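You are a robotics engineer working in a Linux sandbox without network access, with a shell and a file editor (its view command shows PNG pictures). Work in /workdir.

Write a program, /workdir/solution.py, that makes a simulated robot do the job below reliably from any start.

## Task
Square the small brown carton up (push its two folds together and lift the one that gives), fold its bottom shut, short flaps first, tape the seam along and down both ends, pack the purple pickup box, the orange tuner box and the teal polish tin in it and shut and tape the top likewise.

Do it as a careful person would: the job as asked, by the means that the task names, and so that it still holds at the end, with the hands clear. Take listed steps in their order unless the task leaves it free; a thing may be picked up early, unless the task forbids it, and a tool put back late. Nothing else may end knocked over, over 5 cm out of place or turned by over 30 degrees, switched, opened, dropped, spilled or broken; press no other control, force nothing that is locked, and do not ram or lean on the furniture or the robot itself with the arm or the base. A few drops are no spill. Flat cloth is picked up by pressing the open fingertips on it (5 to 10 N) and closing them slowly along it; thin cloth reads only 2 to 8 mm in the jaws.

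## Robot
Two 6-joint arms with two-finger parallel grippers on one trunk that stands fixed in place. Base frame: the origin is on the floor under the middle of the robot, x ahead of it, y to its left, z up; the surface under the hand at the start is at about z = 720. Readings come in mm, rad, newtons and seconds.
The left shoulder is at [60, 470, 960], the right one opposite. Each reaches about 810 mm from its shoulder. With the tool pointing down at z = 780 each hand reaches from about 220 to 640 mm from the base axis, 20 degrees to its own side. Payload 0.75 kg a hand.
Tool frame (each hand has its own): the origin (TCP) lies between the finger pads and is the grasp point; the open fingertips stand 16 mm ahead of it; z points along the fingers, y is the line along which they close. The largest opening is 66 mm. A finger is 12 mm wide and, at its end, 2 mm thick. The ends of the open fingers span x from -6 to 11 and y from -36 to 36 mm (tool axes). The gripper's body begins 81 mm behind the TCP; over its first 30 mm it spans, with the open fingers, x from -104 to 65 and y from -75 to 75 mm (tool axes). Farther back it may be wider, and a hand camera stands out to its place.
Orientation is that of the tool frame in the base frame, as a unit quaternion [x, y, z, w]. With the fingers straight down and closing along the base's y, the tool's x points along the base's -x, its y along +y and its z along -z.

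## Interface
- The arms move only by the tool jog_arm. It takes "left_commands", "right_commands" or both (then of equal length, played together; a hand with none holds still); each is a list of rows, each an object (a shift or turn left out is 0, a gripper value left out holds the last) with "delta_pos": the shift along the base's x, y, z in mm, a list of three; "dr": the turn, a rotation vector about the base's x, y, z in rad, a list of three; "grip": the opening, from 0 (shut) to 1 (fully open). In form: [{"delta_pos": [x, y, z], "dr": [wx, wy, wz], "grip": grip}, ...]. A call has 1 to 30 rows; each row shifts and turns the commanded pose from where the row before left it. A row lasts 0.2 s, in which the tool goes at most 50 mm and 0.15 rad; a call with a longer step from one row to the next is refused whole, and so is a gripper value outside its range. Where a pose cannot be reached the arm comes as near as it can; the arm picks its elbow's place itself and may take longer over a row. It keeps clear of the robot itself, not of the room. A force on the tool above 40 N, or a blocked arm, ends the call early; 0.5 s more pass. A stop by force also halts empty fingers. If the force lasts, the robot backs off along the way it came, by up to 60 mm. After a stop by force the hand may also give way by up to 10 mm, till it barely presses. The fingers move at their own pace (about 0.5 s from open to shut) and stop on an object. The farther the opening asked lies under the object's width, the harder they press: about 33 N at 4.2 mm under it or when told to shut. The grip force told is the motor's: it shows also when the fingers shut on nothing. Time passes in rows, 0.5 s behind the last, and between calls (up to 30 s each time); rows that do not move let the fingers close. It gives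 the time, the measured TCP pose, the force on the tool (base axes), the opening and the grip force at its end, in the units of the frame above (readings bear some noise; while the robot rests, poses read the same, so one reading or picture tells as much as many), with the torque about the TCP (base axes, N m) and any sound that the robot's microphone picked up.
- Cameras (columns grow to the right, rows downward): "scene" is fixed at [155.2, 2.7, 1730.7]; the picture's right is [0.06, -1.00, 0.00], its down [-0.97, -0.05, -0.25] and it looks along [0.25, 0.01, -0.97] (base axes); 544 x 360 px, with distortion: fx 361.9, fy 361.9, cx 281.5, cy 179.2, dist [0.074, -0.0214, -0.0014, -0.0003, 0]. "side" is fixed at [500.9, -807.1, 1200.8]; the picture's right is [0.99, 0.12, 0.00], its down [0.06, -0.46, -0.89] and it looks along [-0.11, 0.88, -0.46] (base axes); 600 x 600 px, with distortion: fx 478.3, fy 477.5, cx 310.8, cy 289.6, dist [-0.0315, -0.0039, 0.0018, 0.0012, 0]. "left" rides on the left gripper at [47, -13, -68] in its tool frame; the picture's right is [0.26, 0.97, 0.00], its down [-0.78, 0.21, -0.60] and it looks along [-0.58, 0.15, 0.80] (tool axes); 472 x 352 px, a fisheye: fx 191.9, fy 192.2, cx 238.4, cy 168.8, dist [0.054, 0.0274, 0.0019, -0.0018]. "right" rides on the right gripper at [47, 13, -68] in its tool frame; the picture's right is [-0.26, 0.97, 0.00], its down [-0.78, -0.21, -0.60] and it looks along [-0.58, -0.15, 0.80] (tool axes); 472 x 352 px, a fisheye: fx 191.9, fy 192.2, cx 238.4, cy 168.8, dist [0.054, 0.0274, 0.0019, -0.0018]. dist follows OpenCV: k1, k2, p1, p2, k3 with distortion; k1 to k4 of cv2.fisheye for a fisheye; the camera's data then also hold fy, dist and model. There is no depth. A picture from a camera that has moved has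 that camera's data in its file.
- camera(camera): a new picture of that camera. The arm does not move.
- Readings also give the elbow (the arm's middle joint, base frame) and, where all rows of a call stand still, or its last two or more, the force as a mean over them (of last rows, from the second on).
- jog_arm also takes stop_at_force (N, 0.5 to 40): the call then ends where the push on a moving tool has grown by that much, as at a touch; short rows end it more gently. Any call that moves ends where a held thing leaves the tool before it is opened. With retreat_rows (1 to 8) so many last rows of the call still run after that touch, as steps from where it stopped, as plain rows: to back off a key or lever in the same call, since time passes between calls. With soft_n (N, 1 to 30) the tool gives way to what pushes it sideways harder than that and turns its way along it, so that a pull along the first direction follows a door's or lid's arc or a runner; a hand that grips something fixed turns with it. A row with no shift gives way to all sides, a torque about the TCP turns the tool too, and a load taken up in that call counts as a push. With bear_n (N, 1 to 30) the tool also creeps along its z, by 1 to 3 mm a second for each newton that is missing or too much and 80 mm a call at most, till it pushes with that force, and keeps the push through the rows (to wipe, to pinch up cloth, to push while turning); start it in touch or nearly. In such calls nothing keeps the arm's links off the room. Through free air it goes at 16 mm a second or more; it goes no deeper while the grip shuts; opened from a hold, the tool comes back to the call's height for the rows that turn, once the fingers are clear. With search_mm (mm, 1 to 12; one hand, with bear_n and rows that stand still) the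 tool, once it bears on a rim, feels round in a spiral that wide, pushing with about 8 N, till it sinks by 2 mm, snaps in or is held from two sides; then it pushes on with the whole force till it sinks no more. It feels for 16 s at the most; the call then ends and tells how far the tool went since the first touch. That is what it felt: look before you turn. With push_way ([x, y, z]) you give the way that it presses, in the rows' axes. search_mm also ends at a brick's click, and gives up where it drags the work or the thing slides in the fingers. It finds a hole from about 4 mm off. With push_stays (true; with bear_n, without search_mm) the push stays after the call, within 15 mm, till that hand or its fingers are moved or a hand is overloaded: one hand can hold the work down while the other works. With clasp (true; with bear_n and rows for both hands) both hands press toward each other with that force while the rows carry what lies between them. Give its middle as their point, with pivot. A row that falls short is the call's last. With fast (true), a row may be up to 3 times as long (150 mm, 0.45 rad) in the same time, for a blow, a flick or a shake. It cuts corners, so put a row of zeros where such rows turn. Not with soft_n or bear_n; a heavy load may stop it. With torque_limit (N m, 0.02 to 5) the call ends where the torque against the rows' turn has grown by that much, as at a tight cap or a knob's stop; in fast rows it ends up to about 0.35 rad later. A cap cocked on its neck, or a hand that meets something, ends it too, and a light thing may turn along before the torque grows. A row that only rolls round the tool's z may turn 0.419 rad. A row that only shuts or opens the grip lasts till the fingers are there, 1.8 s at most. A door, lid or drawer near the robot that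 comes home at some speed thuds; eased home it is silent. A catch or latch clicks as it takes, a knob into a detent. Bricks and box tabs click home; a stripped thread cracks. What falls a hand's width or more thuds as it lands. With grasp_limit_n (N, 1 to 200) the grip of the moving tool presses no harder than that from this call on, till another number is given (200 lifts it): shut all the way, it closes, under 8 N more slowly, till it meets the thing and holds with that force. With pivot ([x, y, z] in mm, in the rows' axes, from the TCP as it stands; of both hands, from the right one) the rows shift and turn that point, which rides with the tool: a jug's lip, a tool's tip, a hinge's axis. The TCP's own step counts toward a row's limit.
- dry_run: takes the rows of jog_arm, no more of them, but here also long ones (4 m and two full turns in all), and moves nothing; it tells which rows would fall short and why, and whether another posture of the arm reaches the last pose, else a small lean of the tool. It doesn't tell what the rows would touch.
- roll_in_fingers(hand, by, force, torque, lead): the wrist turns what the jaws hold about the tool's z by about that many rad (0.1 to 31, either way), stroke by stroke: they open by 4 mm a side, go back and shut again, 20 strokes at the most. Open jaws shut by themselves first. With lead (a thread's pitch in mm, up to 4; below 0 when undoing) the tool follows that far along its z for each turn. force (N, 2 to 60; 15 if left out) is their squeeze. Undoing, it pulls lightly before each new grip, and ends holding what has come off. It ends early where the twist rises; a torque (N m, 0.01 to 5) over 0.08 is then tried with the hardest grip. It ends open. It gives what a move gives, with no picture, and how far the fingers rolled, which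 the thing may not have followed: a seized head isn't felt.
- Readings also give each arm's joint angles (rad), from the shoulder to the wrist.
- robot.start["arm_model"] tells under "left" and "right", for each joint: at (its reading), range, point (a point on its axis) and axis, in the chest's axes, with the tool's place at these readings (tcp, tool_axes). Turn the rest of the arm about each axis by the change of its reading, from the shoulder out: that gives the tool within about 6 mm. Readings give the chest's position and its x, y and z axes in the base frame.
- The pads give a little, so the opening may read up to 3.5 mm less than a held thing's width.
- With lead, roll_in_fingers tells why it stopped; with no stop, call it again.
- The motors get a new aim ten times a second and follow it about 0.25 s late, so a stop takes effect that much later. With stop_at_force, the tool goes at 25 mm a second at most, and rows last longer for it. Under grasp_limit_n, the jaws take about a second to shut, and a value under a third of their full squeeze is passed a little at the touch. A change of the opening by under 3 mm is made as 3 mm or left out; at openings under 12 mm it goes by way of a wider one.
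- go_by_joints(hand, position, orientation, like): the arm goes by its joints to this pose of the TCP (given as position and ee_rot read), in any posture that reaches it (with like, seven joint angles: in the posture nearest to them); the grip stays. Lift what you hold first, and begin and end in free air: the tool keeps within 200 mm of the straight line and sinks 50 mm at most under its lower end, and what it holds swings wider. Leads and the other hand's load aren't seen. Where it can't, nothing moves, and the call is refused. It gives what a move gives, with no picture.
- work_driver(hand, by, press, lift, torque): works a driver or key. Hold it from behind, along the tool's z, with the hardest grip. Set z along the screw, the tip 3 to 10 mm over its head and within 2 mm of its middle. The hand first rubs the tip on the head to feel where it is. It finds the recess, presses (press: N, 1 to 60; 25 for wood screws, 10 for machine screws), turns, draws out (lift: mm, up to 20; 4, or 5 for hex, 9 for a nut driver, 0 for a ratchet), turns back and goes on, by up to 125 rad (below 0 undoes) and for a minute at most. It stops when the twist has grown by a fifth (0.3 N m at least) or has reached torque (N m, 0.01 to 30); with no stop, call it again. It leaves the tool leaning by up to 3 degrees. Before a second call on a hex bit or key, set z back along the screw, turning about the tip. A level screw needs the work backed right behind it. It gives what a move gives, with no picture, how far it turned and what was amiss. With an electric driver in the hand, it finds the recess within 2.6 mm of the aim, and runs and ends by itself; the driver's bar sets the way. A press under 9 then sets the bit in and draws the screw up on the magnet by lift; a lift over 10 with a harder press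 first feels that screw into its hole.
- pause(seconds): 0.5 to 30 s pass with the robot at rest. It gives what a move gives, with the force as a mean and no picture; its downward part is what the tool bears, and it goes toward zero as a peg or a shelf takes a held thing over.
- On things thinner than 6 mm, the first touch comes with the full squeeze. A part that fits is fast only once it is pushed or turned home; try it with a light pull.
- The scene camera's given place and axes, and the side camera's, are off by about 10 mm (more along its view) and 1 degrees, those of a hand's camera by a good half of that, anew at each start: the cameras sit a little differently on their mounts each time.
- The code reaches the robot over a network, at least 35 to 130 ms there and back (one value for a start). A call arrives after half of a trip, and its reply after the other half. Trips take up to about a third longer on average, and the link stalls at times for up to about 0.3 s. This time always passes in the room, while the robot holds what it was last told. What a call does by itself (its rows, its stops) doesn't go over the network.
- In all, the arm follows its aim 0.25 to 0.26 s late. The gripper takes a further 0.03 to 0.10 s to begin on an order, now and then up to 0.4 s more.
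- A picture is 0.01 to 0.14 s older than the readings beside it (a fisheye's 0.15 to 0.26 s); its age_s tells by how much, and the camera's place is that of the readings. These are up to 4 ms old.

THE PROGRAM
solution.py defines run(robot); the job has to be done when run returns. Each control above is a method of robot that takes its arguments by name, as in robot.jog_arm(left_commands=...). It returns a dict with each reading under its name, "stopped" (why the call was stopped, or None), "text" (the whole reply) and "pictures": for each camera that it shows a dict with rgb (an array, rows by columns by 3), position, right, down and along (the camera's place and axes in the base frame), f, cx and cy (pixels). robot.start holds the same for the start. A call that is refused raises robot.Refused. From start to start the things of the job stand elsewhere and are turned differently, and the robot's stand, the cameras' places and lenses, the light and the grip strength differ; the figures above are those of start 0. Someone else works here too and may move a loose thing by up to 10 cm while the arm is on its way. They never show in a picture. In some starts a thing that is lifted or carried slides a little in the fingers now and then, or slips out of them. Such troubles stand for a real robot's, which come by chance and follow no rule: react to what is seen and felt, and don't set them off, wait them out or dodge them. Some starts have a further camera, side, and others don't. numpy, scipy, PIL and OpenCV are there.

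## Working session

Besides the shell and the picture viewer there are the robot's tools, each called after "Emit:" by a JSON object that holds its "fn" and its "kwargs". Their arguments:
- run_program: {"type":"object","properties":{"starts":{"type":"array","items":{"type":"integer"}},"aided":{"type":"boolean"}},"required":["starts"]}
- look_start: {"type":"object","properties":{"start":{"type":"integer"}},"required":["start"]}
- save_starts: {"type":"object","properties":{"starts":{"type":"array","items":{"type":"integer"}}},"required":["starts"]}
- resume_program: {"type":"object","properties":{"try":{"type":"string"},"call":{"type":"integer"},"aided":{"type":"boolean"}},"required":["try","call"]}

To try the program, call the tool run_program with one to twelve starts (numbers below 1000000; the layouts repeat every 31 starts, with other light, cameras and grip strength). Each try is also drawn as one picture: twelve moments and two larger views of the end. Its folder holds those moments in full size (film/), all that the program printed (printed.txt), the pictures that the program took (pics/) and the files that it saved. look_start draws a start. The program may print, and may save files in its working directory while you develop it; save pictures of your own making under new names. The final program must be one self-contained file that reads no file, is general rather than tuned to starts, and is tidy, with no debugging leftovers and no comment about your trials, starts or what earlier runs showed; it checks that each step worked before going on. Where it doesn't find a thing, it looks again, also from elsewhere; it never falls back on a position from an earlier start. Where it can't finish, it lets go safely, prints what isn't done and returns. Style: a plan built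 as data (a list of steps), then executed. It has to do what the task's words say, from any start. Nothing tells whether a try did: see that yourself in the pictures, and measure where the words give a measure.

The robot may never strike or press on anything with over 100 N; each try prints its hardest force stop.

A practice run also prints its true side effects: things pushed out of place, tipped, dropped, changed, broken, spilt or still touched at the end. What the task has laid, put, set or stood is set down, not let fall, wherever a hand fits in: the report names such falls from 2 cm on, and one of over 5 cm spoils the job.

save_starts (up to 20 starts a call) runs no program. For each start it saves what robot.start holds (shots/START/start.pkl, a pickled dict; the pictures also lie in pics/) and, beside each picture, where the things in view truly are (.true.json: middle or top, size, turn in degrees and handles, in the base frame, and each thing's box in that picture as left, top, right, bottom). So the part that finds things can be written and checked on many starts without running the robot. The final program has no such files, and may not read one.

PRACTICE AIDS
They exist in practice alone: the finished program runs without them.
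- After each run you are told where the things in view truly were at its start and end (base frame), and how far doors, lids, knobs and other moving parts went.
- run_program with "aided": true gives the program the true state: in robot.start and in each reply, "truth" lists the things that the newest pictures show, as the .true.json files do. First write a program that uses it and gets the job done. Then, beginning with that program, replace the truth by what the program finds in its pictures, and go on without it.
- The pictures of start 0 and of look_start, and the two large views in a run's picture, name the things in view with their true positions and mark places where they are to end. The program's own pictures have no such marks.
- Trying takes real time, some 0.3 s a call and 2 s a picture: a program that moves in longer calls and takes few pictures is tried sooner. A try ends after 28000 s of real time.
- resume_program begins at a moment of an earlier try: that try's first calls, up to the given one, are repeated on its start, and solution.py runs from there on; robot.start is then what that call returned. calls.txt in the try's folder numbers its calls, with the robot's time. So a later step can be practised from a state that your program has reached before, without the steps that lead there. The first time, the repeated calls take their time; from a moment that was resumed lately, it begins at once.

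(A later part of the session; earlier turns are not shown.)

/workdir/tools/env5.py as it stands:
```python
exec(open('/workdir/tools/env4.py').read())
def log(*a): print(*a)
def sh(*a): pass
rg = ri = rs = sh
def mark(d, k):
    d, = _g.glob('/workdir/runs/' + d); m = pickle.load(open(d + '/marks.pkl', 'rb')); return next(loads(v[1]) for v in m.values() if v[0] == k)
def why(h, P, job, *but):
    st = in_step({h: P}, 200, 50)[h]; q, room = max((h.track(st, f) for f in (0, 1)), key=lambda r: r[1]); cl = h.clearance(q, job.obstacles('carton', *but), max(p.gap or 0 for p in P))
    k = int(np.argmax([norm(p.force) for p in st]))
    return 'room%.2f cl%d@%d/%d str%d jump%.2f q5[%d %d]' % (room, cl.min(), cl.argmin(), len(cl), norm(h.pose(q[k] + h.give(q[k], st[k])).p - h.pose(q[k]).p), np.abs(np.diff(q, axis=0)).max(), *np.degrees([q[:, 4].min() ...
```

```bash
cd /workdir; cat src/b_arm.py src/g_square.py
```

```text
# ---------------------------------------------------------------------------------------------------------------------
# The arms: kinematics, bulk and motion. Poses are true ones; the joints' zero errors are taken out on the way in and out.
# ---------------------------------------------------------------------------------------------------------------------
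UPPER_ARM, FOREARM, WRIST, ELBOW_SET = 305.9, 300.0, 199.8, 0.1965
LOWEST, HIGHEST = vec(-3.0, -1.76, 0.09, -3.0, -1.78, -3.0), vec(3.0, 1.168, 3.05, 3.0, 2.145, 3.0)
STIFFNESS = vec(75, 265, 227, 40, 120, 11) * 1000
FRICTION = np.radians([0.2, 0.73, 0.5, 0.2, 0.2, 0.2])
JAWS = 66.0
TIP, TIP_LOW, TIP_HIGH = vec(2.5, 0, 16), vec(9, 0, 16), vec(-4, 0, 16)
PLATE = Box(vec(-60, 0, 777), np.eye(3), vec(480, 1300, 114))


class Trouble(Exception):
    """A step went wrong in a way that a fresh attempt may mend."""


@dataclass
class Pose:
    """A pose of the tool, with the opening in mm and the force that it is to exert at a point of the tool."""
    p: np.ndarray
    R: np.ndarray
    gap: float = None
    force: np.ndarray = (0, 0, 0)
    contact: np.ndarray = (0, 0, 0)

    @classmethod
    def touching(cls, point, R, contact=TIP, gap=None, force=(0, 0, 0)):
        return cls(point - R @ contact, R, gap, force, contact)

    def __add__(self, shift):
        return replace(self, p=self.p + shift)

    def back(self, distance):
        return self + -self.R[:, 2] * distance

    def point(self, local=None):
        return self.p + self.R @ (self.contact if local is None else local)

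    def toward(self, other, share):
        """The pose so far along the straight way of the other's point of contact."""
        a, b = self.point(other.contact), other.point()
        return Pose.touching(a + (b - a) * share, rotation(turn_between(self.R, other.R) * share) @ self.R, other.contact,
                             other.gap, np.multiply(self.force, 1 - share) + np.multiply(other.force, share))

    def turned(self, axis, angle, about):
        return replace(self, p=about + turn(axis, angle) @ (self.p - about), R=turn(axis, angle) @ self.R)


def in_step(paths, speed, spin):
    """Each hand's poses row by row, so that all reach their next pose together. The first pose is where it stands."""
    rows = {hand: path[:1] for hand, path in paths.items()}
    for i in range(1, max(map(len, paths.values()))):
        legs = {hand: (rows[hand][-1], path[min(i, len(path) - 1)]) for hand, path in paths.items()}
        seconds = max(max(norm(b.p - a.p) / speed, norm(turn_between(a.R, b.R)) / spin,
                          norm(np.subtract(b.force, a.force)) * 2 / speed) for a, b in legs.values())
        count = max(1, int(np.ceil(seconds / 0.2 - 0.01)))
        for hand, (a, b) in legs.items():
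            rows[hand] += [a.toward(b, share) for share in np.arange(1, count + 1) / count]
    return rows


def spin(axis, angles):
    """Matrices of turns, in radians, about the y axis (1) or the z axis (2)."""
    i, j = (axis + 1) % 3, (axis + 2) % 3
    m = np.zeros(np.shape(angles) + (3, 3))
    m[..., axis, axis], m[..., i, i], m[..., j, j] = 1, np.cos(angles), np.cos(angles)
    m[..., j, i], m[..., i, j] = np.sin(angles), -np.sin(angles)
    return m


def gripper_parts(gap, side):
    """Corner points, in the tool's axes, of the fingers, the rail, the two cameras and the motor."""
    def block(xs, ys, zs):
        return list(product(xs, ys, zs))

    fingers = [sum((block((2.5 - w, 2.5 + w), (s * gap / 2, s * (gap / 2 + t)), [z])
                    for z, w, t in ((16, 6.5, 2), (-17, 17, 12), (-50, 28, 22), (-81, 28, 30))), []) for s in (1, -1)]
    mount = [(x, y, z) for x, z in ((-101, -96), (-63, -113), (-111, -117), (-73, -140), (-30, -140)) for y in (-22, 22)]
    return [np.array(part, float) for part in (
        *fingers, block((-35, 35), (-75, -25, 25, 75), (-81, -111)), mount,
        block((29, 65), (-13 * side - 18, -13 * side + 18), (-50, -86)), block((-32, 32), (-35, 35), (-125, -170)))]


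class Hand:
    holds = held = source = None

    def __init__(self, name):
        self.name, self.side = name, 1 if name == 'left' else -1
        self.shoulder = vec(60, 470 * self.side, 960)
        self.zero_error, self.mount_error, self.bias, self.sag = np.zeros(6), np.zeros(6), np.zeros(3), np.zeros(3)
        self.reading = self.at = self.joints = self.force = self.gap = None
        self.goal = self.sent = self.aim = self.lag = None

    def read(self, reply):
        def value(key):
            return np.array(reply[f'{self.name}_{key}'], float)

        self.reading = Pose(value('position'), Rotation.from_quat(value('ee_rot')).as_matrix())
        self.joints = value('joint angles')[[0, 1, 3, 4, 5, 6]] + self.zero_error
        self.force, self.gap = value('ft_force'), float(value('opening'))
        true, told = self.pose(self.joints), self.pose(self.joints - self.zero_error)
        self.at = Pose(self.reading.p + true.p - told.p - self.bias, true.R @ told.R.T @ self.reading.R)

    def halt(self, sent=None):
        """Go on from where the hand stands, after a move that did not run to its end."""
        self.goal, self.sent, self.aim, self.lag = self.at, sent or self.reading, self.joints, np.zeros(6)

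    @property
    def miss(self):
        """How far the point of contact lies from where it was sent."""
        return self.at.point(self.goal.contact) - self.goal.point()

    @property
    def load(self):
        return self.held.boxes() if self.held else []

    def carrying(self, held):
        """A stand-in for planning: this hand with a thing in it, given in the tool's axes."""
        hand = copy(self)
        hand.held = held
        return hand

    def learn(self, error):
        """Take the readings to be off by so much more, as a touch or a look has shown."""
        self.bias, self.at, self.goal = self.bias + error, self.at + -error, self.goal + -error

    def links(self, q):
        """Elbow, wrist, TCP and the axes of forearm, wrist and tool at the joint angles."""
        base = spin(2, -self.side * q[..., 0])
        elbow = self.shoulder + (base @ spin(1, q[..., 1] + ELBOW_SET))[..., 2] * UPPER_ARM
        forearm = base @ spin(1, q[..., 1] + q[..., 2])
        wrist, rolled = elbow + forearm[..., 2] * FOREARM, forearm @ spin(2, -self.side * q[..., 3])
        tool = rolled @ spin(1, q[..., 4]) @ spin(2, -self.side * q[..., 5])
        return elbow, wrist, wrist + tool[..., 2] * WRIST, forearm, rolled, tool

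    def pose(self, q):
        links = self.links(q)
        return Pose(links[2], links[5])

    def solve(self, places, axes, flipped):
        """Joint angles for a run of poses, with the wrist bent one way or the other, and the reach left over in mm."""
        w = places - axes[..., 2] * WRIST - self.shoulder
        toward, span = np.arctan2(w[:, 1], w[:, 0]), norm(w)
        bend = np.arccos(np.clip((span ** 2 - UPPER_ARM ** 2 - FOREARM ** 2) / (2 * UPPER_ARM * FOREARM), -1, 0.995))
        lift = np.arctan2(norm(w[:, :2]), w[:, 2]) - np.arctan2(FOREARM * np.sin(bend), UPPER_ARM + FOREARM * np.cos(bend))
        m = (spin(2, toward) @ spin(1, lift + bend)).transpose(0, 2, 1) @ axes
        s = -1 if flipped else 1
        q = np.column_stack([-self.side * toward, lift - ELBOW_SET, bend + ELBOW_SET,
                             -self.side * np.arctan2(s * m[:, 1, 2], s * m[:, 0, 2]),
                             s * np.arccos(np.clip(m[:, 2, 2], -1, 1)),
                             -self.side * np.arctan2(s * m[:, 2, 1], -s * m[:, 2, 0])])
        return np.unwrap(q, axis=0), 600 - span

    def joints_near(self, pose, near):
        options = [self.solve(pose.p[None], pose.R[None], flipped)[0][0] for flipped in (False, True)]
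        return min((near + wrap(q - near, 2 * np.pi) for q in options), key=lambda q: np.abs(q - near).sum())

    def track(self, poses, flipped):
        """The joint angles along the poses, and the least room that they leave to a joint's end or a wild swing."""
        q, spare = self.solve(np.array([pose.p for pose in poses]), np.array([pose.R for pose in poses]), flipped)
        told = q - self.zero_error
        jump = np.abs(np.diff(q, axis=0, prepend=q[:1])).max()
        return q, min((told - LOWEST).min(), (HIGHEST - told).min(), spare.min() / 100, 0.7 - jump)

    def bulk(self, q, gap=JAWS):
        """Points on the gripper, its load and the forearm for each row of joint angles, and how thick each is."""
        elbow, wrist, tcp, _, _, tool = self.links(q)
        local = np.concatenate(gripper_parts(gap, self.side) + [box.corners() for box in self.load])
        arm = [wrist + (elbow - wrist) * share for share in np.linspace(0, 1, 6)]
        points = np.concatenate([tcp[:, None] + local @ tool.transpose(0, 2, 1), np.stack(arm, 1)], 1)
        return points, np.r_[np.zeros(len(local)), np.full(6, 42)]

    def clearance(self, q, boxes, gap=JAWS):
        """How near the arm comes to any of the boxes, for each row of joint angles."""
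        points, thick = self.bulk(q, gap)
        return np.min([(box.distance(points) - thick).min(1) for box in [PLATE, *boxes]], axis=0)

    def boxes(self, q=None):
        """The gripper, its load and the forearm as obstacles for the other arm."""
        elbow, wrist, tcp, forearm, _, tool = self.links(self.joints if q is None else q)
        parts = [Box((part.max(0) + part.min(0)) / 2, np.eye(3), np.ptp(part, axis=0))
                 for part in gripper_parts(20 if self.held else JAWS, self.side)]
        return [Box(tcp + tool @ box.middle, tool @ box.axes, box.size) for box in parts + self.load] + [
            Box((elbow + wrist) / 2, forearm, vec(80, 80, FOREARM + 80))]

    def give(self, q, goal):
        """How far the soft joints yield to the goal's force and to the weight of the load."""
        elbow, wrist, _, forearm, rolled, tool = self.links(q)
        axes = [-self.side * Z, forearm[:, 1], forearm[:, 1], -self.side * forearm[:, 2], rolled[:, 1], -self.side * tool[:, 2]]
        pivots = np.array([self.shoulder, self.shoulder, elbow, wrist, wrist, wrist])
        moments = np.cross(goal.point() - pivots, goal.force)
        if self.held:
            moments += np.cross(goal.point(self.held.middle) - pivots, Z * self.held.weight)
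        return (moments * axes).sum(1) / STIFFNESS

    def commands(self, goals):
        """What to ask for so that the arm passes through the goals with their forces, despite softness and friction."""
        q, asked = self.joints, []
        for goal in goals:
            q = self.joints_near(goal + (self.bias + self.sag), q)
            aim = q + self.give(q, goal)
            self.goal, self.aim, self.lag = goal, aim, np.clip(self.lag + 8 * (aim - self.aim), -FRICTION, FRICTION)
            asked.append(replace(self.pose(aim + self.lag - self.zero_error), gap=goal.gap))
        return asked


class Rig:
    """Both arms. Moves take a dict from a hand to a pose or a list of poses."""

    def __init__(self, robot):
        self.robot, self.left, self.right = robot, Hand('left'), Hand('right')
        self.hands, self.reply, self.sounds = (self.left, self.right), robot.start, ''
        for hand in self.hands:
            hand.read(robot.start)
            hand.halt()

    def other(self, hand):
        return self.right if hand is self.left else self.left

    def call(self, name, **arguments):
        reply = getattr(self.robot, name)(**arguments)
        if 'left_position' in reply:
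            self.reply = reply
            for hand in self.hands:
                hand.read(reply)
        self.sounds += ' '.join(re.findall(r'heard: (.*)', reply['text']))
        return reply

    def wait(self, seconds):
        self.call('pause', seconds=seconds)

    def send(self, commands, **options):
        """Play commanded poses, a row each. True if a touch that was asked for ended the move."""
        rows = in_step({hand: [hand.sent, *poses] for hand, poses in commands.items()}, 245, 42)
        for first in range(0, len(rows[next(iter(rows))]) - 1, 30):
            parts = {hand: poses[first:first + 31] for hand, poses in rows.items()}
            reply = self.call('jog_arm', **options, **{f'{hand.name}_commands': [
                {'delta_pos': (b.p - a.p).tolist(), 'dr': np.radians(turn_between(a.R, b.R)).tolist(),
                 **({} if b.gap is None else {'grip': float(np.clip(b.gap / JAWS, 0, 1))})}
                for a, b in zip(part, part[1:])] for hand, part in parts.items()})
            short = re.search(r'out of reach[^\n]*?row (\d+)', reply['text'])
            touched = re.search(r'row (\d+).*as was asked', reply['stopped'] or '')
            brushed = re.search(r'row (\d+) \((\w+) hand.*left the tool', reply['stopped'] or '')
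            if brushed and not getattr(self, brushed[2]).holds:
                for hand in parts:
                    hand.sent = hand.reading
                return self.send({hand: poses[first + int(brushed[1]):] for hand, poses in rows.items()}, **options)
            for hand, part in parts.items():
                if touched:
                    a, b = part[int(touched[1]) - 1:][:2]
                    way = unit(b.p - a.p)
                    hand.halt(Pose(a.p + way * ((hand.reading.p - a.p) @ way), b.R))
                elif reply['stopped'] or f'{hand.name} hand out of reach' in reply['text']:
                    hand.halt()
                elif short:
                    hand.halt(part[int(short[1])])
                else:
                    hand.sent = part[-1]
            if touched:
                return True
            if reply['stopped'] or short:
                raise Trouble(reply['stopped'] or 'a pose was out of reach')
        return False

    def move(self, goals, speed=150, spin=35, **options):
        paths = {hand: [hand.goal, *(poses if isinstance(poses, list) else [poses])] for hand, poses in goals.items()}
        return self.send({hand: hand.commands(rows[1:]) for hand, rows in in_step(paths, speed, spin).items()}, **options)

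    def shift(self, shifts, **options):
        return self.move({hand: replace(hand.goal + by, gap=None, force=(0, 0, 0)) for hand, by in shifts.items()}, **options)

    def grip(self, gaps, **options):
        self.send({hand: [replace(hand.sent, gap=gap)] for hand, gap in gaps.items()}, **options)

    def let_go(self, hand, gap):
        hand.holds = hand.held = None
        self.grip({hand: gap})

    def settle(self, goals, within=2.0, rounds=2, **options):
        """Move, then take up the sag that the readings show."""
        self.move(goals, **options)
        for _ in range(rounds):
            off = {hand: replace(hand.goal, gap=None) for hand in goals if norm(hand.miss) > within}
            if not off:
                break
            for hand in off:
                hand.sag = np.clip(hand.sag - hand.miss, -30, 30)
            self.move(off)

    def release(self, *hands):
        """Stop pushing, and stay where the hands are."""
< truncated lines 294-304 >
...          return False
            if (hand.at.p - start) @ way > expected - 8:
                break
            force += 1.5
        return True

    def feel(self, hand, pose, way=-Z):
        """Move on till the hand touches as it would in the pose, and learn from that where it is."""
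        if not self.touch(hand, way, (pose.p - hand.at.p) @ way):
            raise Trouble(f'the {hand.name} hand does not touch where it should')
        hand.learn(way * ((hand.at.p - pose.p) @ way))

    def routes(self, hand, goal, boxes):
        """Ways by the joints to the goal's joint angles, with the shoulder drawn back more or less, the best first."""
        boxes, found = [*boxes, *self.other(hand).boxes(), Box(vec(500, 0, TABLE - 50), np.eye(3), vec(2e3, 3e3, 100))], []
        for lifts in product((0, 0.14, 0.3, 0.5), repeat=2):
            stops = [q - vec(0, lift, 0, 0, 0, 0) for q, lift in zip((hand.joints, goal), lifts)]
            legs = [np.linspace(a, b, int(np.abs(b - a).max() / 0.09) + 2)
                    for a, b in zip([hand.joints, *stops], [*stops, goal])]
            room = hand.clearance(np.concatenate(legs), boxes)
            gone = np.cumsum(np.abs(np.diff(np.concatenate(legs), axis=0, prepend=[hand.joints])).max(1))
            wanted = np.minimum(np.minimum(room[0] - 4 + gone * 60, room[-1] - 4 + (gone[-1] - gone) * 60), 40)
            flips = stops[0][4] * stops[1][4] < 0
            fault = max(0, (wanted - room).max(), flips * (70 - hand.clearance(legs[1], boxes).min()) / 2)
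            found.append((fault + 4 * sum(lifts), fault, flips, legs))
        return [route[1:] for route in sorted(found, key=lambda route: route[0])]

    def swing(self, hand, goal, boxes, gap=None, speed=220):
        """Go through free air to the goal's joint angles."""
        hand.learn(-hand.bias)
        hand.sag, hand.goal = np.zeros(3), hand.at
        for fault, flips, legs in self.routes(hand, goal, boxes)[:6]:
            if fault > 28:
                break
            out, across, back = [[replace(hand.pose(q), gap=gap) for q in leg[1:]] for leg in legs]
            if not flips:
                self.move({hand: out + across + back}, speed, 40)
                return
            self.move({hand: out}, speed, 40)
            told = legs[1][-1] - hand.zero_error
            try:
                reply = self.call('go_by_joints', hand=hand.name, position=hand.pose(told).p.tolist(),
                                  orientation=Rotation.from_matrix(hand.pose(told).R).as_quat().tolist(),
                                  like=np.insert(told, 2, 0).tolist())
            except self.robot.Refused:
                continue
            hand.halt(None if reply['stopped'] else hand.pose(told))
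            if reply['stopped']:
                raise Trouble(reply['stopped'])
            self.move({hand: back}, speed, 40)
            return
        raise Trouble(f'the {hand.name} arm finds no free way')


# ---------------------------------------------------------------------------------------------------------------------
# Squaring the carton up and standing it on end
# ---------------------------------------------------------------------------------------------------------------------
WORK = (385, -135, -57)
PUSH = 18
OPENING = [(8, PUSH), (14, PUSH), (20, 15), (30, 10), (38, 7), *((angle, 5) for angle in range(45, 121, 5)), (125, 6), (131, 7)]


def squeezing(fold, way, angle, widest, push):
    """Both hands at the folds of the lying carton, which stands open by the angle and has been open by the widest."""
    share, rise = np.interp(widest, (40, 100), (0, 1)), 0.75 * max(0, angle - 90)
    hinge = at_height(fold, TABLE) + way * (LONG + 45 * share)
    hang = Z * np.interp(angle, (45, 70), (0, 10))
    near = hinge + hang / 2 - LONG * (way * cosd(rise) - Z * sind(rise))
    far = hinge + hang + Z * 2 + SHORT * (way * cosd(angle - rise) + Z * sind(angle - rise))
    force = unit(far - near) * push
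    backstop = aim(azimuth(way), np.interp(widest, (40, 75, 125), (18, 40, 44)))
    lifter = aim(azimuth(-way), np.interp(angle, (45, 90, 125), (24, 56, 66)))
    return (Pose.touching(near - way * 12 + Z * min(4, 20 * share), backstop, TIP_LOW, 40,
                          force * 0.75 - Z * 14 * (widest <= 40 and push > 0)),
            Pose.touching(far, lifter, TIP_HIGH, 40, -force))


def opening_paths(job, carton):
    way = carton.axes[:, 0]
    fold = carton.at(-1, -1) - way * 9
    first = squeezing(fold, way, carton.shear, carton.shear, 0)
    stages = [squeezing(fold, way, angle, angle, push) for angle, push in ((2, PUSH), (40, 7), (75, 5), (100, 5), (131, 7))]
    return job.both([(first[0] + Z * 60, first[1] + (way * 18 + Z * 60)), *stages, squeezing(fold, way, 60, 131, 0)])


def raising(job, carton, dip=48):
    """The right hand's way to a pinch on the lying carton's short bottom flap, and on with it till it stands."""
    out, goal = carton.axes[:, 2], standing_carton(*job.work, BOTTOM).moved([0, 0, 180])
    x, z = out * sind(dip) - carton.slant * cosd(dip), -out * cosd(dip) - carton.slant * sind(dip)
    pinch = Pose(carton.hinge(RIGHT, BOTTOM)[0] + out * (FLAP - 22) - carton.slant * 12, np.column_stack([x, np.cross(z, x), z]), 40)
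    whole = turn_between(carton.axes, goal.axes)
    stages = [replace(carton, middle=carton.middle + Z * 60)] + [
        replace(carton, middle=at_height(carton.middle + (goal.middle - carton.middle) * share, TABLE + 185),
                axes=rotation(whole * share) @ carton.axes) for share in np.linspace(0, 1, 7)[1:]]
    return [pinch + (Z * 40 - z * 66), pinch.back(60), pinch] + [carton.holding(pinch, stage) for stage in [*stages, goal]]


def opening_effort(job, carton):
    tube = carton.moved([*carton.axes[:2, 0] * 36, 0]).sheared(82)
    return (job.effort(opening_paths(job, carton), 'carton') + job.effort({job.right: raising(job, tube)}, 'carton') / 2
            + lack(room_for(carton, job.obstacles('carton')), 25) + lack(room_for(tube, [PLATE, *job.obstacles('carton')]), 25))


def dragging(job, carton, goal):
    """The cost and the poses of pressing on the flat carton and sliding it to the goal. A turn takes both hands."""
    def paths(bearing):
        off_axis = bearing - whole / 2 - carton.yaw
        reach = 1 / max(abs(cosd(off_axis)) / 155, abs(sind(off_axis)) / 102)
        spokes = {job.left: (0, reach, 12), job.right: (180, 100, 10)} if abs(whole) > 1 else {job.right: (94, 0, 0)}
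        poses = {hand: [] for hand in spokes}
        for share, (hand, (offset, radius, tilt)) in product(np.linspace(0, 1, 5), spokes.items()):
            spoke = bearing + offset + whole * (share - 0.5)
            point = at_height(carton.middle + (goal.middle - carton.middle) * share + heading(spoke) * radius, TABLE + 9)
            poses[hand].append(Pose.touching(point, aim(spoke + 180, tilt), TIP_LOW, JAWS, -Z * (8 if radius else 13)))
        poses = {hand: [replace(path[0] + Z * 50, force=(0, 0, 0)), *path] for hand, path in poses.items()}
        return job.effort(poses, 'carton') + abs(bearing - 116) / 200, poses

    whole = wrap(goal.yaw - carton.yaw)
    return min(map(paths, (116, 102, 88)), key=lambda option: option[0])


def drag(job, goal):
    _, paths = dragging(job, job.carton, goal)
    for hand, path in paths.items():
        job.reach(hand, path, 'carton')
    job.check('carton')
    job.settle({hand: path[0] + -Z * 36 for hand, path in paths.items()})
    for hand, path in paths.items():
        job.feel(hand, path[1])
    job.settle({hand: path[1:] for hand, path in paths.items()}, within=4, speed=45, spin=14)
    sh(job, 'slid to %s %d' % (goal.middle.round(), goal.yaw), *paths)
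    job.release(*paths)
    job.shift({hand: Z * 50 for hand in paths})
    job.see('carton', goal)


def lay_out(job):
    """Slide the flat carton to where both hands have room to square it up."""
    def placed(place, yaw):
        return job.carton.placed(vec(*place[:2], 0), yaw)

    def turning_effort(place):
        room = min(room_for(placed(place, yaw + needed * share), job.obstacles('carton')) for share in np.linspace(0, 1, 7))
        return dragging(job, placed(place, yaw), placed(place, yaw + stroke))[0] + lack(room, 20) + norm(place - here) / 400

    least, best = minimise(lambda values: opening_effort(job, placed(values, values[2])),
                           range(385, 480, 30), range(-240, -90, 35), range(-100, -50, 15))
    log('  best', best, round(least, 2), 'now', round(opening_effort(job, job.carton), 2))
    for slack in np.linspace(0.15, 1, 14):
        here, yaw, needed = job.carton.middle[:2], job.carton.yaw, wrap(best[2] - job.carton.yaw)
        stroke = np.clip(needed, -45, 45)
        if not job.carton.flat or opening_effort(job, job.carton) < least + slack:
            return
        cost, place = descend(lambda place: opening_effort(job, placed(place, yaw)), best[:2], (16, 16))
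        if cost < least + slack - 0.05 or abs(needed) < 3:
            if norm(here - place) < 8:
                return
            drag(job, placed(place, yaw))
        elif needed == stroke and dragging(job, job.carton, placed(best, best[2]))[0] < 0.6:
            drag(job, placed(best, best[2]))
        else:
            cost, hub = minimise(turning_effort, range(300, 440, 40), range(-220, -80, 40))
            drag(job, placed(hub, yaw + stroke * (norm(here - hub) < 16 or turning_effort(here) < cost + 0.3)))
    raise Trouble('the flat carton does not slide as it should')


def square_up(job):
    """Push the two folds together, lift the right one and bend the walls so far over that they stay open."""
    left, right = job.hands
    job.work = site(job, *WORK)
    if job.carton.shear > 62:
        return
    lay_out(job)
    for hand, path in opening_paths(job, job.carton).items():
        job.reach(hand, path, 'carton')
    carton = job.check('carton', left, right)
    way, start = carton.axes[:, 0], 2 if carton.flat else carton.shear
    fold = carton.at(-1, -1) - way * 9
    backstop, lifter = squeezing(fold, way, start, min(start, 40), 0)
    job.settle({left: backstop + Z * 11, right: lifter + (way * 18 + Z * 9)})
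    job.feel(left, backstop)
    if carton.flat:
        job.feel(right, lifter + (way * 18 - Z * 1.6))
        job.move({right: lifter + way * 18}, speed=15)
        sh(job, 'down %s %s' % (left.bias, right.bias), left, right)
        for push in (0.1, 4, 11, PUSH, PUSH):
            job.move(job.both([squeezing(fold, way, 2, 2, push)]), speed=20)
            off = right.at.p - right.goal.p
            sh(job, 'ramp', left, right)
            if left.at.p[2] > left.goal.p[2] + 5 or norm(left.at.p - left.goal.p) > 20:
                raise Trouble('the left fingers have slipped over the fold')
            right.learn(way * (off @ way))
            right.sag = right.sag - Z * np.clip(off[2] / 2, -2, 2)
    for part in (OPENING[:2], OPENING[2:5], OPENING[5:10], OPENING[10:14], *([o] for o in OPENING[14:])):
        job.move(job.both([squeezing(fold, way, angle, angle, push) for angle, push in [(start, 0)] * (not carton.flat) + part if angle >= start]), speed=40)
        rs(job, 'th%d' % part[-1][0])
    job.wait(9)
    job.move(job.both([squeezing(fold, way, angle, 131, max(0, angle - 70) / 18) for angle in range(125, 59, -5)]), speed=50)
    job.shift({left: Z * 6 - way * 10, right: way * 50})
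    job.shift({left: Z * 150 - way * 30, right: Z * 60})
    job.things['carton'] = tube = carton.moved([*way[:2] * 36, 0]).sheared(80)
    if job.see('carton', tube, tube.sheared(55), tube.sheared(30), tube.sheared(2)).shear <= 62:
        raise Trouble('the carton has not opened')


def stand_up(job):
    """Pinch a bottom flap and stand the carton on its top flaps."""
    hand = job.right
    job.reach(hand, raising(job, job.carton), 'carton')
    _, before, pinch, *carry, end = raising(job, job.check('carton', hand))
    job.settle({hand: [before, pinch]}, speed=70)
    job.grasp(hand, 'flap', 0.3, 8)
    sh(job, 'pinched', hand)
    job.move({hand: carry[0]}, speed=70)
    job.settle({hand: [*carry[1:], end + Z * 12]}, speed=110, spin=28)
    sh(job, 'low', hand)
    job.move({hand: end}, speed=20)
    job.let_go(hand, 36)
    sh(job, 'down', hand)
    job.shift({hand: -end.R[:, 2] * 80}, speed=80)
    job.things['carton'] = stood = standing_carton(*job.work, BOTTOM)
    job.see('carton', *(stood.sheared(shear) for shear in (76, 64, 88)))


def cornering(carton, hand, tilt, back=0, push=0):
    """Open fingers astride an upright edge: the far left one for the left hand, the near right one for the right hand."""
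    along = carton.axes[:, 0] * hand.side
    across = np.cross(along, Z)
    corner = carton.middle - along * (LONG / 2 + CARD) - across * (SHORT / 2 + CARD) + Z * (34 if carton.upper_end == TOP else -12)
    return Pose.touching(corner + unit(along + across) * (20 - back), aim(azimuth(along + across), tilt), TIP_HIGH, 40,
                         unit(along * LONG + across * SHORT) * push)


def site(job, x, y, yaw):
    """A place for the standing carton, shifted sideways as far as the things beside it call for."""
    def cost(shift):
        return lack(room_for(standing_carton(x, y + shift, yaw, TOP), job.obstacles('carton', *goods())), 36) + abs(shift) / 120

    return x, y + min(range(-30, 61, 5), key=cost), yaw


def bring(job, *place):
    """Slide the standing carton to a place between both hands, unless it is near enough."""
    def path(carton, hand, tilt):
        stroke = np.clip(yaw - carton.yaw, -30, 30)
        stages = [carton.moved(np.r_[(x, y) - carton.middle[:2], stroke] * share) for share in (0, 0.5, 1)]
        return [cornering(carton, hand, tilt, 50) + Z * 60, cornering(carton, hand, tilt, 34), cornering(carton, hand, tilt, 3),
                *(cornering(stage, hand, tilt, 0, 4) for stage in stages), cornering(stages[-1], hand, tilt, 45)]

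    x, y, yaw = site(job, *place)
    for _ in range(5):
        if norm(job.carton.middle[:2] - (x, y)) < 14 and abs(yaw - job.carton.yaw) < 4:
            return
        tilts, start = {}, job.carton
        for hand in job.hands:
            tilts[hand] = min((52, 44, 60, 36), key=lambda tilt: round(job.effort({hand: path(start, hand, tilt)}, 'carton'), 1))
            job.reach(hand, path(start, hand, tilts[hand]), 'carton')
        carton = job.check('carton')
        _, ready, near, *stages, back = zip(*(path(carton, hand, tilts[hand]) for hand in job.hands))
        job.settle(job.both([ready]))
        job.move(job.both([near]), speed=40)
        sh(job, 'near', *job.hands)
        job.move(job.both(stages), speed=35, spin=10)
        sh(job, 'shoved', *job.hands)
        job.release(*job.hands)
        job.move(job.both([back, [pose + Z * 60 for pose in back]]), speed=80)
        job.see('carton', carton.placed(vec(x, y, 0), carton.yaw + np.clip(yaw - carton.yaw, -30, 30)))
    raise Trouble('the carton does not slide into place')
```

```bash
cd /workdir; sed -n 292,308p src/b_arm.py; grep -n "def tinted" -A42 src/e_sight.py; grep -n "^class Gun" -A42 src/d_things.py; grep -n "^class Thing" -A50 src/d_things.py; cat tools/tape.sh tools/first.sh
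```

```text
    def release(self, *hands):
        """Stop pushing, and stay where the hands are."""
        for hand in hands:
            hand.sag = np.zeros(3)
        self.move({hand: hand.at for hand in hands}, speed=60)

    def touch(self, hand, way, expected, beyond=12, force=3):
        """Feel along the way for something that should lie so far ahead. A stop well short of it is only friction."""
        start = hand.at.p
        for _ in range(3):
            self.shift({hand: way * 2.5}, speed=12)
            if not self.shift({hand: way * (expected + beyond - (hand.at.p - start) @ way)}, speed=12, stop_at_force=force):
                return False
            if (hand.at.p - start) @ way > expected - 8:
                break
            force += 1.5
        return True
86:def tinted(gun, views):
87-    """The held gun moved till its silhouette covers the strong colours in the views, and how much of it does."""
88-    def moved(by):
89-        return gun.moved([*by[:3], 0, *by[3:]])
90-
91-    def cover(by):
92-        sums, bodies = np.zeros(2), moved(by).bodies()
93-        for view, tint in zip(views, tints):
94-            mask = np.zeros(tint.shape[:2], np.uint8)
95-            for body in bodies:
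96-                hull = cv2.convexHull(np.round(view.camera.pixel(body) * 16).astype(np.int32))
97-                cv2.fillConvexPoly(mask, hull, 255, cv2.LINE_AA, 4)
98-            sums += mask.ravel().astype(np.float32) @ tint.reshape(-1, 2) / 255
99-        return sums
100-
101-    def cost(by):
102-        vivid, area = cover(by)
103-        return 8 * norm(by / vec(8, 4, 4, 8, 2)) ** 2 + area - 2 * vivid
104-
105-    tints = []
106-    for view in views:
107-        strength = view.redness + view.yellowness
108-        vivid = above(strength, np.percentile(strength[view.usable > 0], 80) + 0.25, 0.3)
109-        tints.append(np.dstack([vivid * view.usable, view.usable]).astype(np.float32))
110-    _, by = minimise(cost, (0, 12), (0, 8), (0, 8), (0, 5, -5, 10, -10, 15), (0, 3))
111-    vivid, area = cover(by)
112-    return moved(by), vivid / (area + 200)
113-
114-
115-def slot_depth(carton, view):
116-    """How much darker the flat carton is where the slots between its upper flaps should be."""
117-    along, out = np.meshgrid(np.arange(-14, 15, 2.0), np.r_[-112:-58:4, 60:114:4])
118-    points = carton.at(-1, 1) + along[..., None] * carton.axes[:, 0] + out[..., None] * carton.axes[:, 2]
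119-    pixels = view.camera.pixel(points)
120-    tones = sample(view.tone, pixels)[(sample(view.usable, pixels) > 0.99).all(1)]
121-    return np.median(tones) - tones.mean(0).min() if len(tones) else 0.0
122-
123-
124-def spot(thing, view, around, radius):
125-    """Find a thing that lies on the table by its colours and then its edges, or None."""
126-    top = TABLE + 8 if isinstance(thing, Carton) else thing.middle[2] + thing.size[2] / 2 * (not isinstance(thing, Tin))
127-    plain = len(thing.paint()) == 1
128-    yaws = [0] if isinstance(thing, Tin) else range(0, 180 if plain else 360, 4 if plain else 6)
88:class Gun(Thing):
89-    """The tape gun. Its first axis runs from the handle to the roller, its third along the roller."""
90-    size, weight = vec(307, 125, 58), 4.5
91-    ROLL, HANDLE, ROLLER, GRIP = vec(38.4, 8.4, 0), vec(-84, -18, 0), vec(142.5, -51, 0), vec(-46, -18, -8)
92-
93-    def moved(self, by):
94-        """Six values shift it and turn it about the grip, in its own axes."""
95-        if len(by) == 3:
96-            return super().moved(by)
97-        axes = self.axes @ rotation(by[3:])
98-        return Gun(self.point(*self.GRIP + by[:3]) - axes @ self.GRIP, axes)
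99-
100-    def rivals(self):
101-        turned = [self.moved([0, 0, angle]) for angle in (0, 5, -5, 10, -10)]
102-        return [gun.moved([*(self.point(*self.ROLL) - gun.point(*self.ROLL))[:2], 0]) for gun in turned]
103-
104-    def boxes(self):
105-        return [Box(self.point(*middle), self.axes, vec(*size)) for middle, size in (
106-            (self.HANDLE, (140, 24, 36)), (self.ROLL, (110, 110, 58)), ((125, -40, 0), (60, 46, 58)))]
107-
108-    def bodies(self):
109-        """The corners of the convex parts that are strongly coloured: handle, roll, and the roller with the tape to it."""
110-        rims = np.array([heading(angle) + Z * side for angle, side in product(range(0, 360, 20), (-1, 1))])
111-        parts = (self.HANDLE + CORNERS * (63, 9, 15), self.ROLL + rims * (53, 53, 22.5),
112-                 np.concatenate([self.ROLLER + rims * (11, 11, 22.5), self.ROLL + rims[:2] * (0, 0, 22.5)]))
113-        return [self.middle + part @ self.axes.T for part in parts]
114-
115-    def paint(self):
116-        return [('red', slab(*self.HANDLE[:2], 130, 26)), ('red', disc(*self.ROLL[:2], 36))]
117-
118-    def outline(self, eye):
119-        hub = Outline.of_drum(self.point(*self.ROLL + 23.5 * Z), self.axes, 36.6, 0, eye)
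120-        return (Outline.of_drum(self.point(*self.ROLL), self.axes, 54, 47, eye) + Outline(hub.edges[:16], hub.faces[:0])
121-                + Outline.of_drum(self.point(*self.ROLLER), self.axes, 12, 49, eye)
122-                + Outline.of_rounded(Box(self.point(*self.HANDLE), self.axes, vec(127, 18, 30)), eye))
123-
124-
125-@dataclass
126-class Carton(Thing):
127-    """Its axes run along the front wall, from front to back and to the bottom end. Shear is the angle at its folds.
128-
129-    Bends holds how far the flaps are folded in: by end (top, bottom) and by wall (front, right, back, left)."""
130-    shear: float
13:class Thing:
14-    middle: np.ndarray
15-    axes: np.ndarray
16-    spread, weight = (10, 10, 3), 1.0
17-
18-    @property
19-    def yaw(self):
20-        return azimuth(self.axes[:, 0])
21-
22-    def moved(self, by):
23-        """Shifted by the first two values and turned about the upright by the third."""
24-        return replace(self, middle=self.middle + at_height(by, 0), axes=turn(Z, by[2]) @ self.axes)
25-
26-    def placed(self, place, yaw):
27-        return self.moved([*(place - self.middle)[:2], yaw - self.yaw])
28-
29-    def rivals(self):
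30-        """Poses from which to fit the thing, where edges near its own may mislead."""
31-        return [self]
32-
33-    def point(self, *local):
34-        return self.middle + self.axes @ vec(*local)
35-
36-    def within(self, pose):
37-        """The thing in the axes of a tool at the pose."""
38-        return replace(self, middle=pose.R.T @ (self.middle - pose.p), axes=pose.R.T @ self.axes)
39-
40-    def carried(self, pose):
41-        return replace(self, middle=pose.point(self.middle), axes=pose.R @ self.axes)
42-
43-    def holding(self, grip, moved):
44-        """The hand's pose that brings the thing, held at the grip, to where the moved one is."""
45-        turned = moved.axes @ self.axes.T
46-        return Pose(moved.middle + turned @ (grip.p - self.middle), turned @ grip.R)
47-
48-
49-@dataclass
50-class Block(Thing):
51-    """A box of goods, whose top has a white strip along one side, or the board that the goods lie on."""
52-    size: np.ndarray
53-    colour: str
54-
55-    def boxes(self):
56-        return [Box(self.middle, self.axes, self.size)]
57-
58-    def paint(self):
59-        length, width, _ = self.size
60-        if self.colour == 'any':
61-            return [('any', slab(0, 0, length, width))]
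62-        return [(self.colour, slab(0, -width / 8, length, width * 3 / 4)), ('white', slab(0, width * 3 / 8, length, width / 4))]
63-
#!/bin/bash
# compact account of the k-th taping pass of a run: tape.sh DIR [k]
cd /workdir; awk -v k=${2:-1} '/grasped/{n++} n==k' runs/$1/log.txt | awk '/\(-140 -56/{p=1} p{print} /\(160 -50|TROUBLE/{if(p)exit}' | grep -vE "held|look" | sed -E 's/^[0-9]+ +//; s/ C\[.*//; s/ in \[[^]]*\] \[[^]]*\]//; s/! heard: //; s/\((-?[0-9]+ -?[0-9]+)[^)]*\)/\1/; s/ t-?[0-9]+ y-?[0-9]+//; s/ R\[/[/; s/ L-?[0-9]+//; s/ f\[(-?[0-9]+) -?[0-9]+ (-?[0-9]+)\]/f\1,\2/; s/ o22//; s/ e\[/e[/; s/rip, /r/g; s/rip/r/' | paste -sd'|' | cut -c1-${W:-1500}
awk -v k=${2:-1} '/grasped/{n++} n==k' runs/$1/log.txt | grep -E "stripe|roller err" | head -4 | sed -E 's/^[0-9]+ +//; s/stripe //' | paste -sd'|'
#!/bin/bash
# for each start of the newest run (or run $1): the last step reached and the first troubles
cd /workdir; N=${1:-$(ls runs | tail -1 | cut -d_ -f1)}
for R in runs/${N}_*; do echo "# $R: $(grep -E '^[0-9]+ == ' $R/log.txt | tail -1 | cut -c1-90)"; grep -E -m${M:-4} -B${B:-0} "TROUBLE|REFUSED|thud|Traceback|^[0-9]+ (letting|[a-z ]+: )" $R/log.txt | grep -v "^--" | cut -c1-${W:-200}; done
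```

```bash
cd /workdir; for s in 33 34; do tools/tape.sh runs/079_start$s; done 2>&1 | cut -c1-190 | head -90
```

```text
awk: fatal: cannot open file `runs/runs/079_start33/log.txt' for reading: No such file or directory

awk: fatal: cannot open file `runs/runs/079_start33/log.txt' for reading: No such file or directory

awk: fatal: cannot open file `runs/runs/079_start34/log.txt' for reading: No such file or directory

awk: fatal: cannot open file `runs/runs/079_start34/log.txt' for reading: No such file or directory
```

```bash
cd /workdir; for s in 33 34 35; do echo "# $s"; tools/tape.sh 079_start$s; done 2>&1; echo; for s in 33 34 35; do grep -E "grasped|raised|ready|look gun|\(-140 -56" runs/079_start$s/log.txt | head -7| cut -c1-170; done; cat tools/t_gun2.py | head -40
```

```text
# 33
-140 -56[-125 -2 -58]e[1 -1 0]f2,-5|-120 -56[-119 3 -60]e[-12 -3 -1]f-8,-4 o23|-120 -56[-120 4 -64]e[2 0 2]f-3,-4 o23|-120 -56[-118 1 -64]e[-4 -1 -1]f-9,-4 o25|rr|-120 -4[-120 2 -14]e[0 0 -1]f-9,-8 o25|-120 -4[-121 13 -14]e[2 -1 2]f0,-6|-120 24[-120 7 13]e[3 0 1]f-1,-6|-87 24[-92 6 12]e[0 -1 -1]f0,-4|r|-87 11[-89 5 12]e[1 4 9]f-2,11|r|-60 11[-59 3 11]e[1 1 7]f-1,5|rr|-12 11[-13 0 11]e[-1 0 7]f-1,6|-12 11[-11 2 12]e[2 0 8]f0,4|rr|40 11[32 5 11]e[-5 3 6]f-3,6|rr|70 11[63 2 10]e[-4 -1 4]f-3,7|r|88 11[75 1 11]e[-5 -2 0]f-3,3|r|108 11[95 0 11]e[-6 -2 -1]f-4,2|120 13[105 2 15]e[-3 1 -3]f-4,-4|138 8[120 2 14]e[-4 1 1]f-3,-5|138 -12[124 2 -6]e[0 1 0]f-4,-4|rsnap|120 -12[76 7 12]e[-26 7 6]f2,-4|120 -12[49 14 34]e[-46 6 15]f1,-4|120 -35[49 16 13]e[-45 4 15]f0,-2|120 -62[29 18 13]e[-57 6 29]f4,1|r|120 -62[66 -41 14]e[-24 5 30]f2,3 o25|120 -12[103 -46 13]e[-7 3 9]f-4,-2|120 -12[74 -25 32]e[-23 4 8]f-3,-4|120 -12[48 -12 56]e[-43 9 16]f0,-3|120 -35[47 -11 30]e[-45 4 13]f0,-3|r|120 -62[33 -6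 14]e[-55 6 24]f4,0|r|120 -62[25 -15 14]e[-57 8 27]f5,2|120 -61[15 -18 14]e[-61 9 28]f3,3|123 -60[13 -43 16]e[-61 10 24]f2,2|snap|160 -50[160 -100 -18]e[-1 0 1]f-2,-5
look gun m0.71 n0 roller err [-4 15 -4] [3 2 3]|scene [73 81 75 75 73 73 73 71 69 70 68 69]|left [93 92 42 8 5 5 4 4 3 3 2 3]|right [83 82 82 81 82 83 82 83 83 83 84 85]
# 34
-140 -56[-137 -6 -57]e[0 0 0]f-3,-5|-120 -56[-120 0 -55]e[-11 -3 -2]f-9,-4|-120 -56[-121 4 -58]e[3 1 2]f-2,-4|-120 -56[-121 2 -62]e[4 0 0]f-7,-3 o24|rr|-120 -4[-120 5 -11]e[6 1 1]f-7,-8 o25|-120 -4[-137 3 -16]e[-1 0 -1]f0,-6|-120 24[-133 -2 14]e[3 0 0]f1,-6|-87 24[-102 -2 16]e[2 0 0]f-3,-4|r|-87 11[-104 -2 11]e[-3 4 7]f-3,10|r|-60 11[-73 -2 11]e[0 1 5]f-2,5|r|-12 11[-29 -2 11]e[-3 0 5]f-2,6|-12 11[-29 -2 11]e[0 0 5]f0,4|rr|40 11[25 -1 11]e[-3 0 2]f-2,4|rrr|70 11[70 -1 11]e[5 -2 0]f-3,3|88 11[80 1 11]e[-1 -2 -3]f-4,1|r|108 11[100 4 11]e[-4 -2 -2]f-3,1|120 13[104 2 23]e[-2 1 -3]f-4,-5|138 8[119 5 24]e[-4 2 2]f-4,-5|138 -12[123 5 3]e[1 2 0]f-5,-4|snap|120 -12[70 15 28]e[-22 3 3]f5,-6|120 -12[45 22 51]e[-44 3 14]f0,-3|120 -35[46 23 27]e[-43 2 13]f1,-3|120 -62[37 19 13]e[-51 2 25]f5,1|r|120 -62[65 -19 13]e[-24 7 29]f2,4 o24|120 -12[105 -25 11]e[-2 3 6]f-3,-3|120 -12[72 -2 37]e[-21 5 8]f-4,-4|120 -12[47 8 59]e[-42 7 16]f0,-3|120 -35[48 8 31]e[-43 2 12]f0,-2|r|120 -62[33 12 14]e[-53 2 22]f3,-1|120 -62[26 7 13]e[-55 7 26]f3,0|r|120 -61[13 5 14]e[-61 9 28]f3,2|123 -60[8 5 14]e[-61 13 29]f2,4|rsnap|160 -50[160 -85 -27]e[2 0 -1]f-2,-5
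look gun m0.81 n0 roller err [-1 3 -4] [1 1 0]|scene [81 83 80 76 78 77 75 71 67 62 51 40]|left [6 4 1 1 2 3 2 2 1 0 1 1]|right [81 80 79 79 81 82 82 80 81 82 83 83]
# 35
-140 -56[-140 -4 -58]e[-1 1 0]f1,-4|-120 -56[-119 6 -59]e[-8 -2 -3]f-8,-4|-120 -56[-120 6 -61]e[3 0 0]f-3,-4|-120 -56[-119 3 -62]e[3 2 1]f-8,-2 o24|rr|-120 -4[-118 2 -13]e[6 0 -1]f-7,-7 o25|-120 -4[-133 8 -17]e[1 0 -1]f-1,-6|-120 24[-136 2 11]e[0 0 -2]f-1,-8|-87 24[-106 0 12]e[-1 -1 -1]f1,-5|r|-87 11[-118 -7 -9]e[-12 -8 -11]f-1,-3|r|-60 11[-120 -5 -9]e[-33 -10 -13]f-7,-2|-12 11[-119 -16 -7]e[-56 -11 -13]f-8,-4 o24|-12 11[-118 -16 -7]e[-53 -12 -13]f-8,-3 o24|40 11[-120 -22 -9]e[-17 -9 -12]f-3,-6|70 11[-106 -20 8]e[-22 -5 -4]f-7,-2 o23|88 11[-62 -16 11]e[3 -4 -8]f-2,0 o23|108 11[-40 -15 10]e[1 -5 -8]f-3,0 o23|120 13[-29 -13 16]e[-1 0 -4]f-4,-5|snap|138 8[-14 -10 16]e[-3 2 1]f-3,-5|r|r|138 -12[-21 -7 11]e[-3 1 4]f-4,3|r|120 -12[-60 1 12]e[-15 -1 -12]f5,-3|snap|120 -12[-82 10 27]e[-34 1 -7]f-4,-4|r|120 -35[-83 14 12]e[-37 1 1]f1,1|r|120 -62[-92 12 14]e[-37 2 13]f7,1 o23|120 -62[-94 10 14]e[-29 -1 9]f10,-1 o24|120 -61[-94 11 15]e[-18 -3 6]f12,1 o24|123 -60[-94 11 15]e[-6 -5 4]f14,3 o26|! stopped in row 6 (right hand): the arm was blocked; the commanded pose is now the measured one |tape the bottom: stopped in row 6 (right hand): the arm was blocked; the commanded pose is now the measured one|TROUBLE [('tape', 1971), ('tape_second_half', 1932), ('roll', 1891), ('move', 358)] 
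look gun m0.61 n0 roller err [-2 4 -1] [4 1 1]

278  look gun m0.78 n62 err [-3 5 0]
284  look gun m0.45 n163 err [-3 4 1]
290 grasped 14 1 R[-475 -76 -145] L90 t57 y0 in [4 5 -4] [5 -41 -13] e[0 -2 4] f[-2 1 0] o26 C[381 -143] d-49 [51 51]
292 raised R[-460 -11 -154] L20 t34 y-23 in [10 3 -2] [0 -3 0] e[0 0 0] f[-4 5 1] o22 C[381 -143] d-49 [51 51]
295 ready R[-187 -8 40] L-11 t5 y-2 in [9 -1 -4] [0 -4 -1] e[-1 0 -2] f[-3 4 -3] o22 C[381 -143] d-49 [51 51]
312  look gun m0.71 n0 roller err [-4 15 -4] [3 2 3]
314 (-140 -56 -15) R[-125 -2 -58] L-18 t2 y-2 in [10 -3 -3] [-1 -4 -1] e[1 -1 0] f[2 -3 -5] o22 C[382 -142] d-49 
257  look gun m0.68 n256 err [-1 0 1]
262  look gun m0.61 n347 err [-1 0 1]
269 grasped 0 1 R[-387 -181 -145] L90 t57 y0 in [4 4 -5] [1 -41 -3] e[5 -2 5] f[-3 1 0] o22 C[381 -144] d-48 [51 0]
271 raised R[-398 -140 -153] L15 t35 y-16 in [11 3 -4] [0 -4 -1] e[-2 0 1] f[4 -2 2] o22 C[381 -144] d-48 [51 51]
274 ready R[-185 -15 30] L-11 t6 y0 in [14 -2 -3] [0 -5 -1] e[0 1 -8] f[-3 4 -4] o22 C[381 -144] d-48 [51 51]
293  look gun m0.81 n0 roller err [-1 3 -4] [1 1 0]
296 (-140 -56 -15) R[-137 -6 -57] L-16 t2 y1 in [14 -2 -2] [1 -5 -1] e[0 0 0] f[-3 4 -5] o22 C[382 -143] d-48 
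265  look gun m0.62 n248 err [-6 0 0]
271  look gun m0.62 n350 err [-6 0 0]
277 grasped -6 -1 R[-373 -79 -145] L90 t57 y0 in [6 1 -4] [-2 -41 6] e[-1 -1 4] f[0 2 0] o23 C[382 -116] d-46 [50 50]
279 raised R[-407 -76 -153] L31 t34 y-36 in [9 2 -2] [-1 -3 0] e[1 0 0] f[-3 5 -1] o22 C[382 -116] d-46 [50 50]
282 ready R[-184 -10 37] L-11 t4 y-1 in [9 -3 -6] [-2 -3 -1] e[1 -1 -5] f[-3 5 -3] o22 C[382 -116] d-46 [50 50]
300  look gun m0.61 n0 roller err [-2 4 -1] [4 1 1]
303 (-140 -56 -15) R[-140 -4 -58] L-17 t1 y-2 in [9 -4 -7] [-3 -3 0] e[-1 1 0] f[1 1 -4] o22 C[383 -115] d-46 
exec(open('/workdir/tools/env5.py').read())
for D in sorted(_g.glob('/workdir/runs/07[68]*')):
    try: job = mark(D.split('/')[-1], 1)
    except StopIteration: continue
    fs = sorted(_g.glob(D + '/s*_scene.pkl')); f = fs[1]; n = int(f.split('/s')[-1][:4]); v, t = shot(f, None, job.errors); V = [v] + [shot(g, None, job.errors)[0] for g in _g.glob(D + '/s%04d_side.pkl' % (n + 1))]
    T = t['red tape gun']; true = job.things['gun'].placed(vec(*T['centre']) + job.shift0, T['yaw']); o = []
    def err(g): return '%s' % np.r_[(g.point(*Gun.GRIP) - true.point(*Gun.GRIP))[:2], g.yaw - true.yaw].round()
    g = spot(job.things['gun'], v, vec(400, -480, 0), 240); (g2,), r = best_fit([g], V)
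    o += [err(job.things['gun']), 'spot', err(g), 'both', err(g2), 'm%.2f' % r.match]
    T = t['teal polish tin']; true = job.things['tin'].placed(vec(*T['centre']) + job.shift0, 0); job.spot_in(v, 'tin', job.things['tin'], vec(420, 200, 0), 330); g = job.things['tin']; (g2,), r = best_fit([g], V)
    print(D[-11:], *o, '| tin', (g.middle - true.middle)[:2].round(), (g2.middle - true.middle)[:2].round(), 'm%.2f' % r.match)
```

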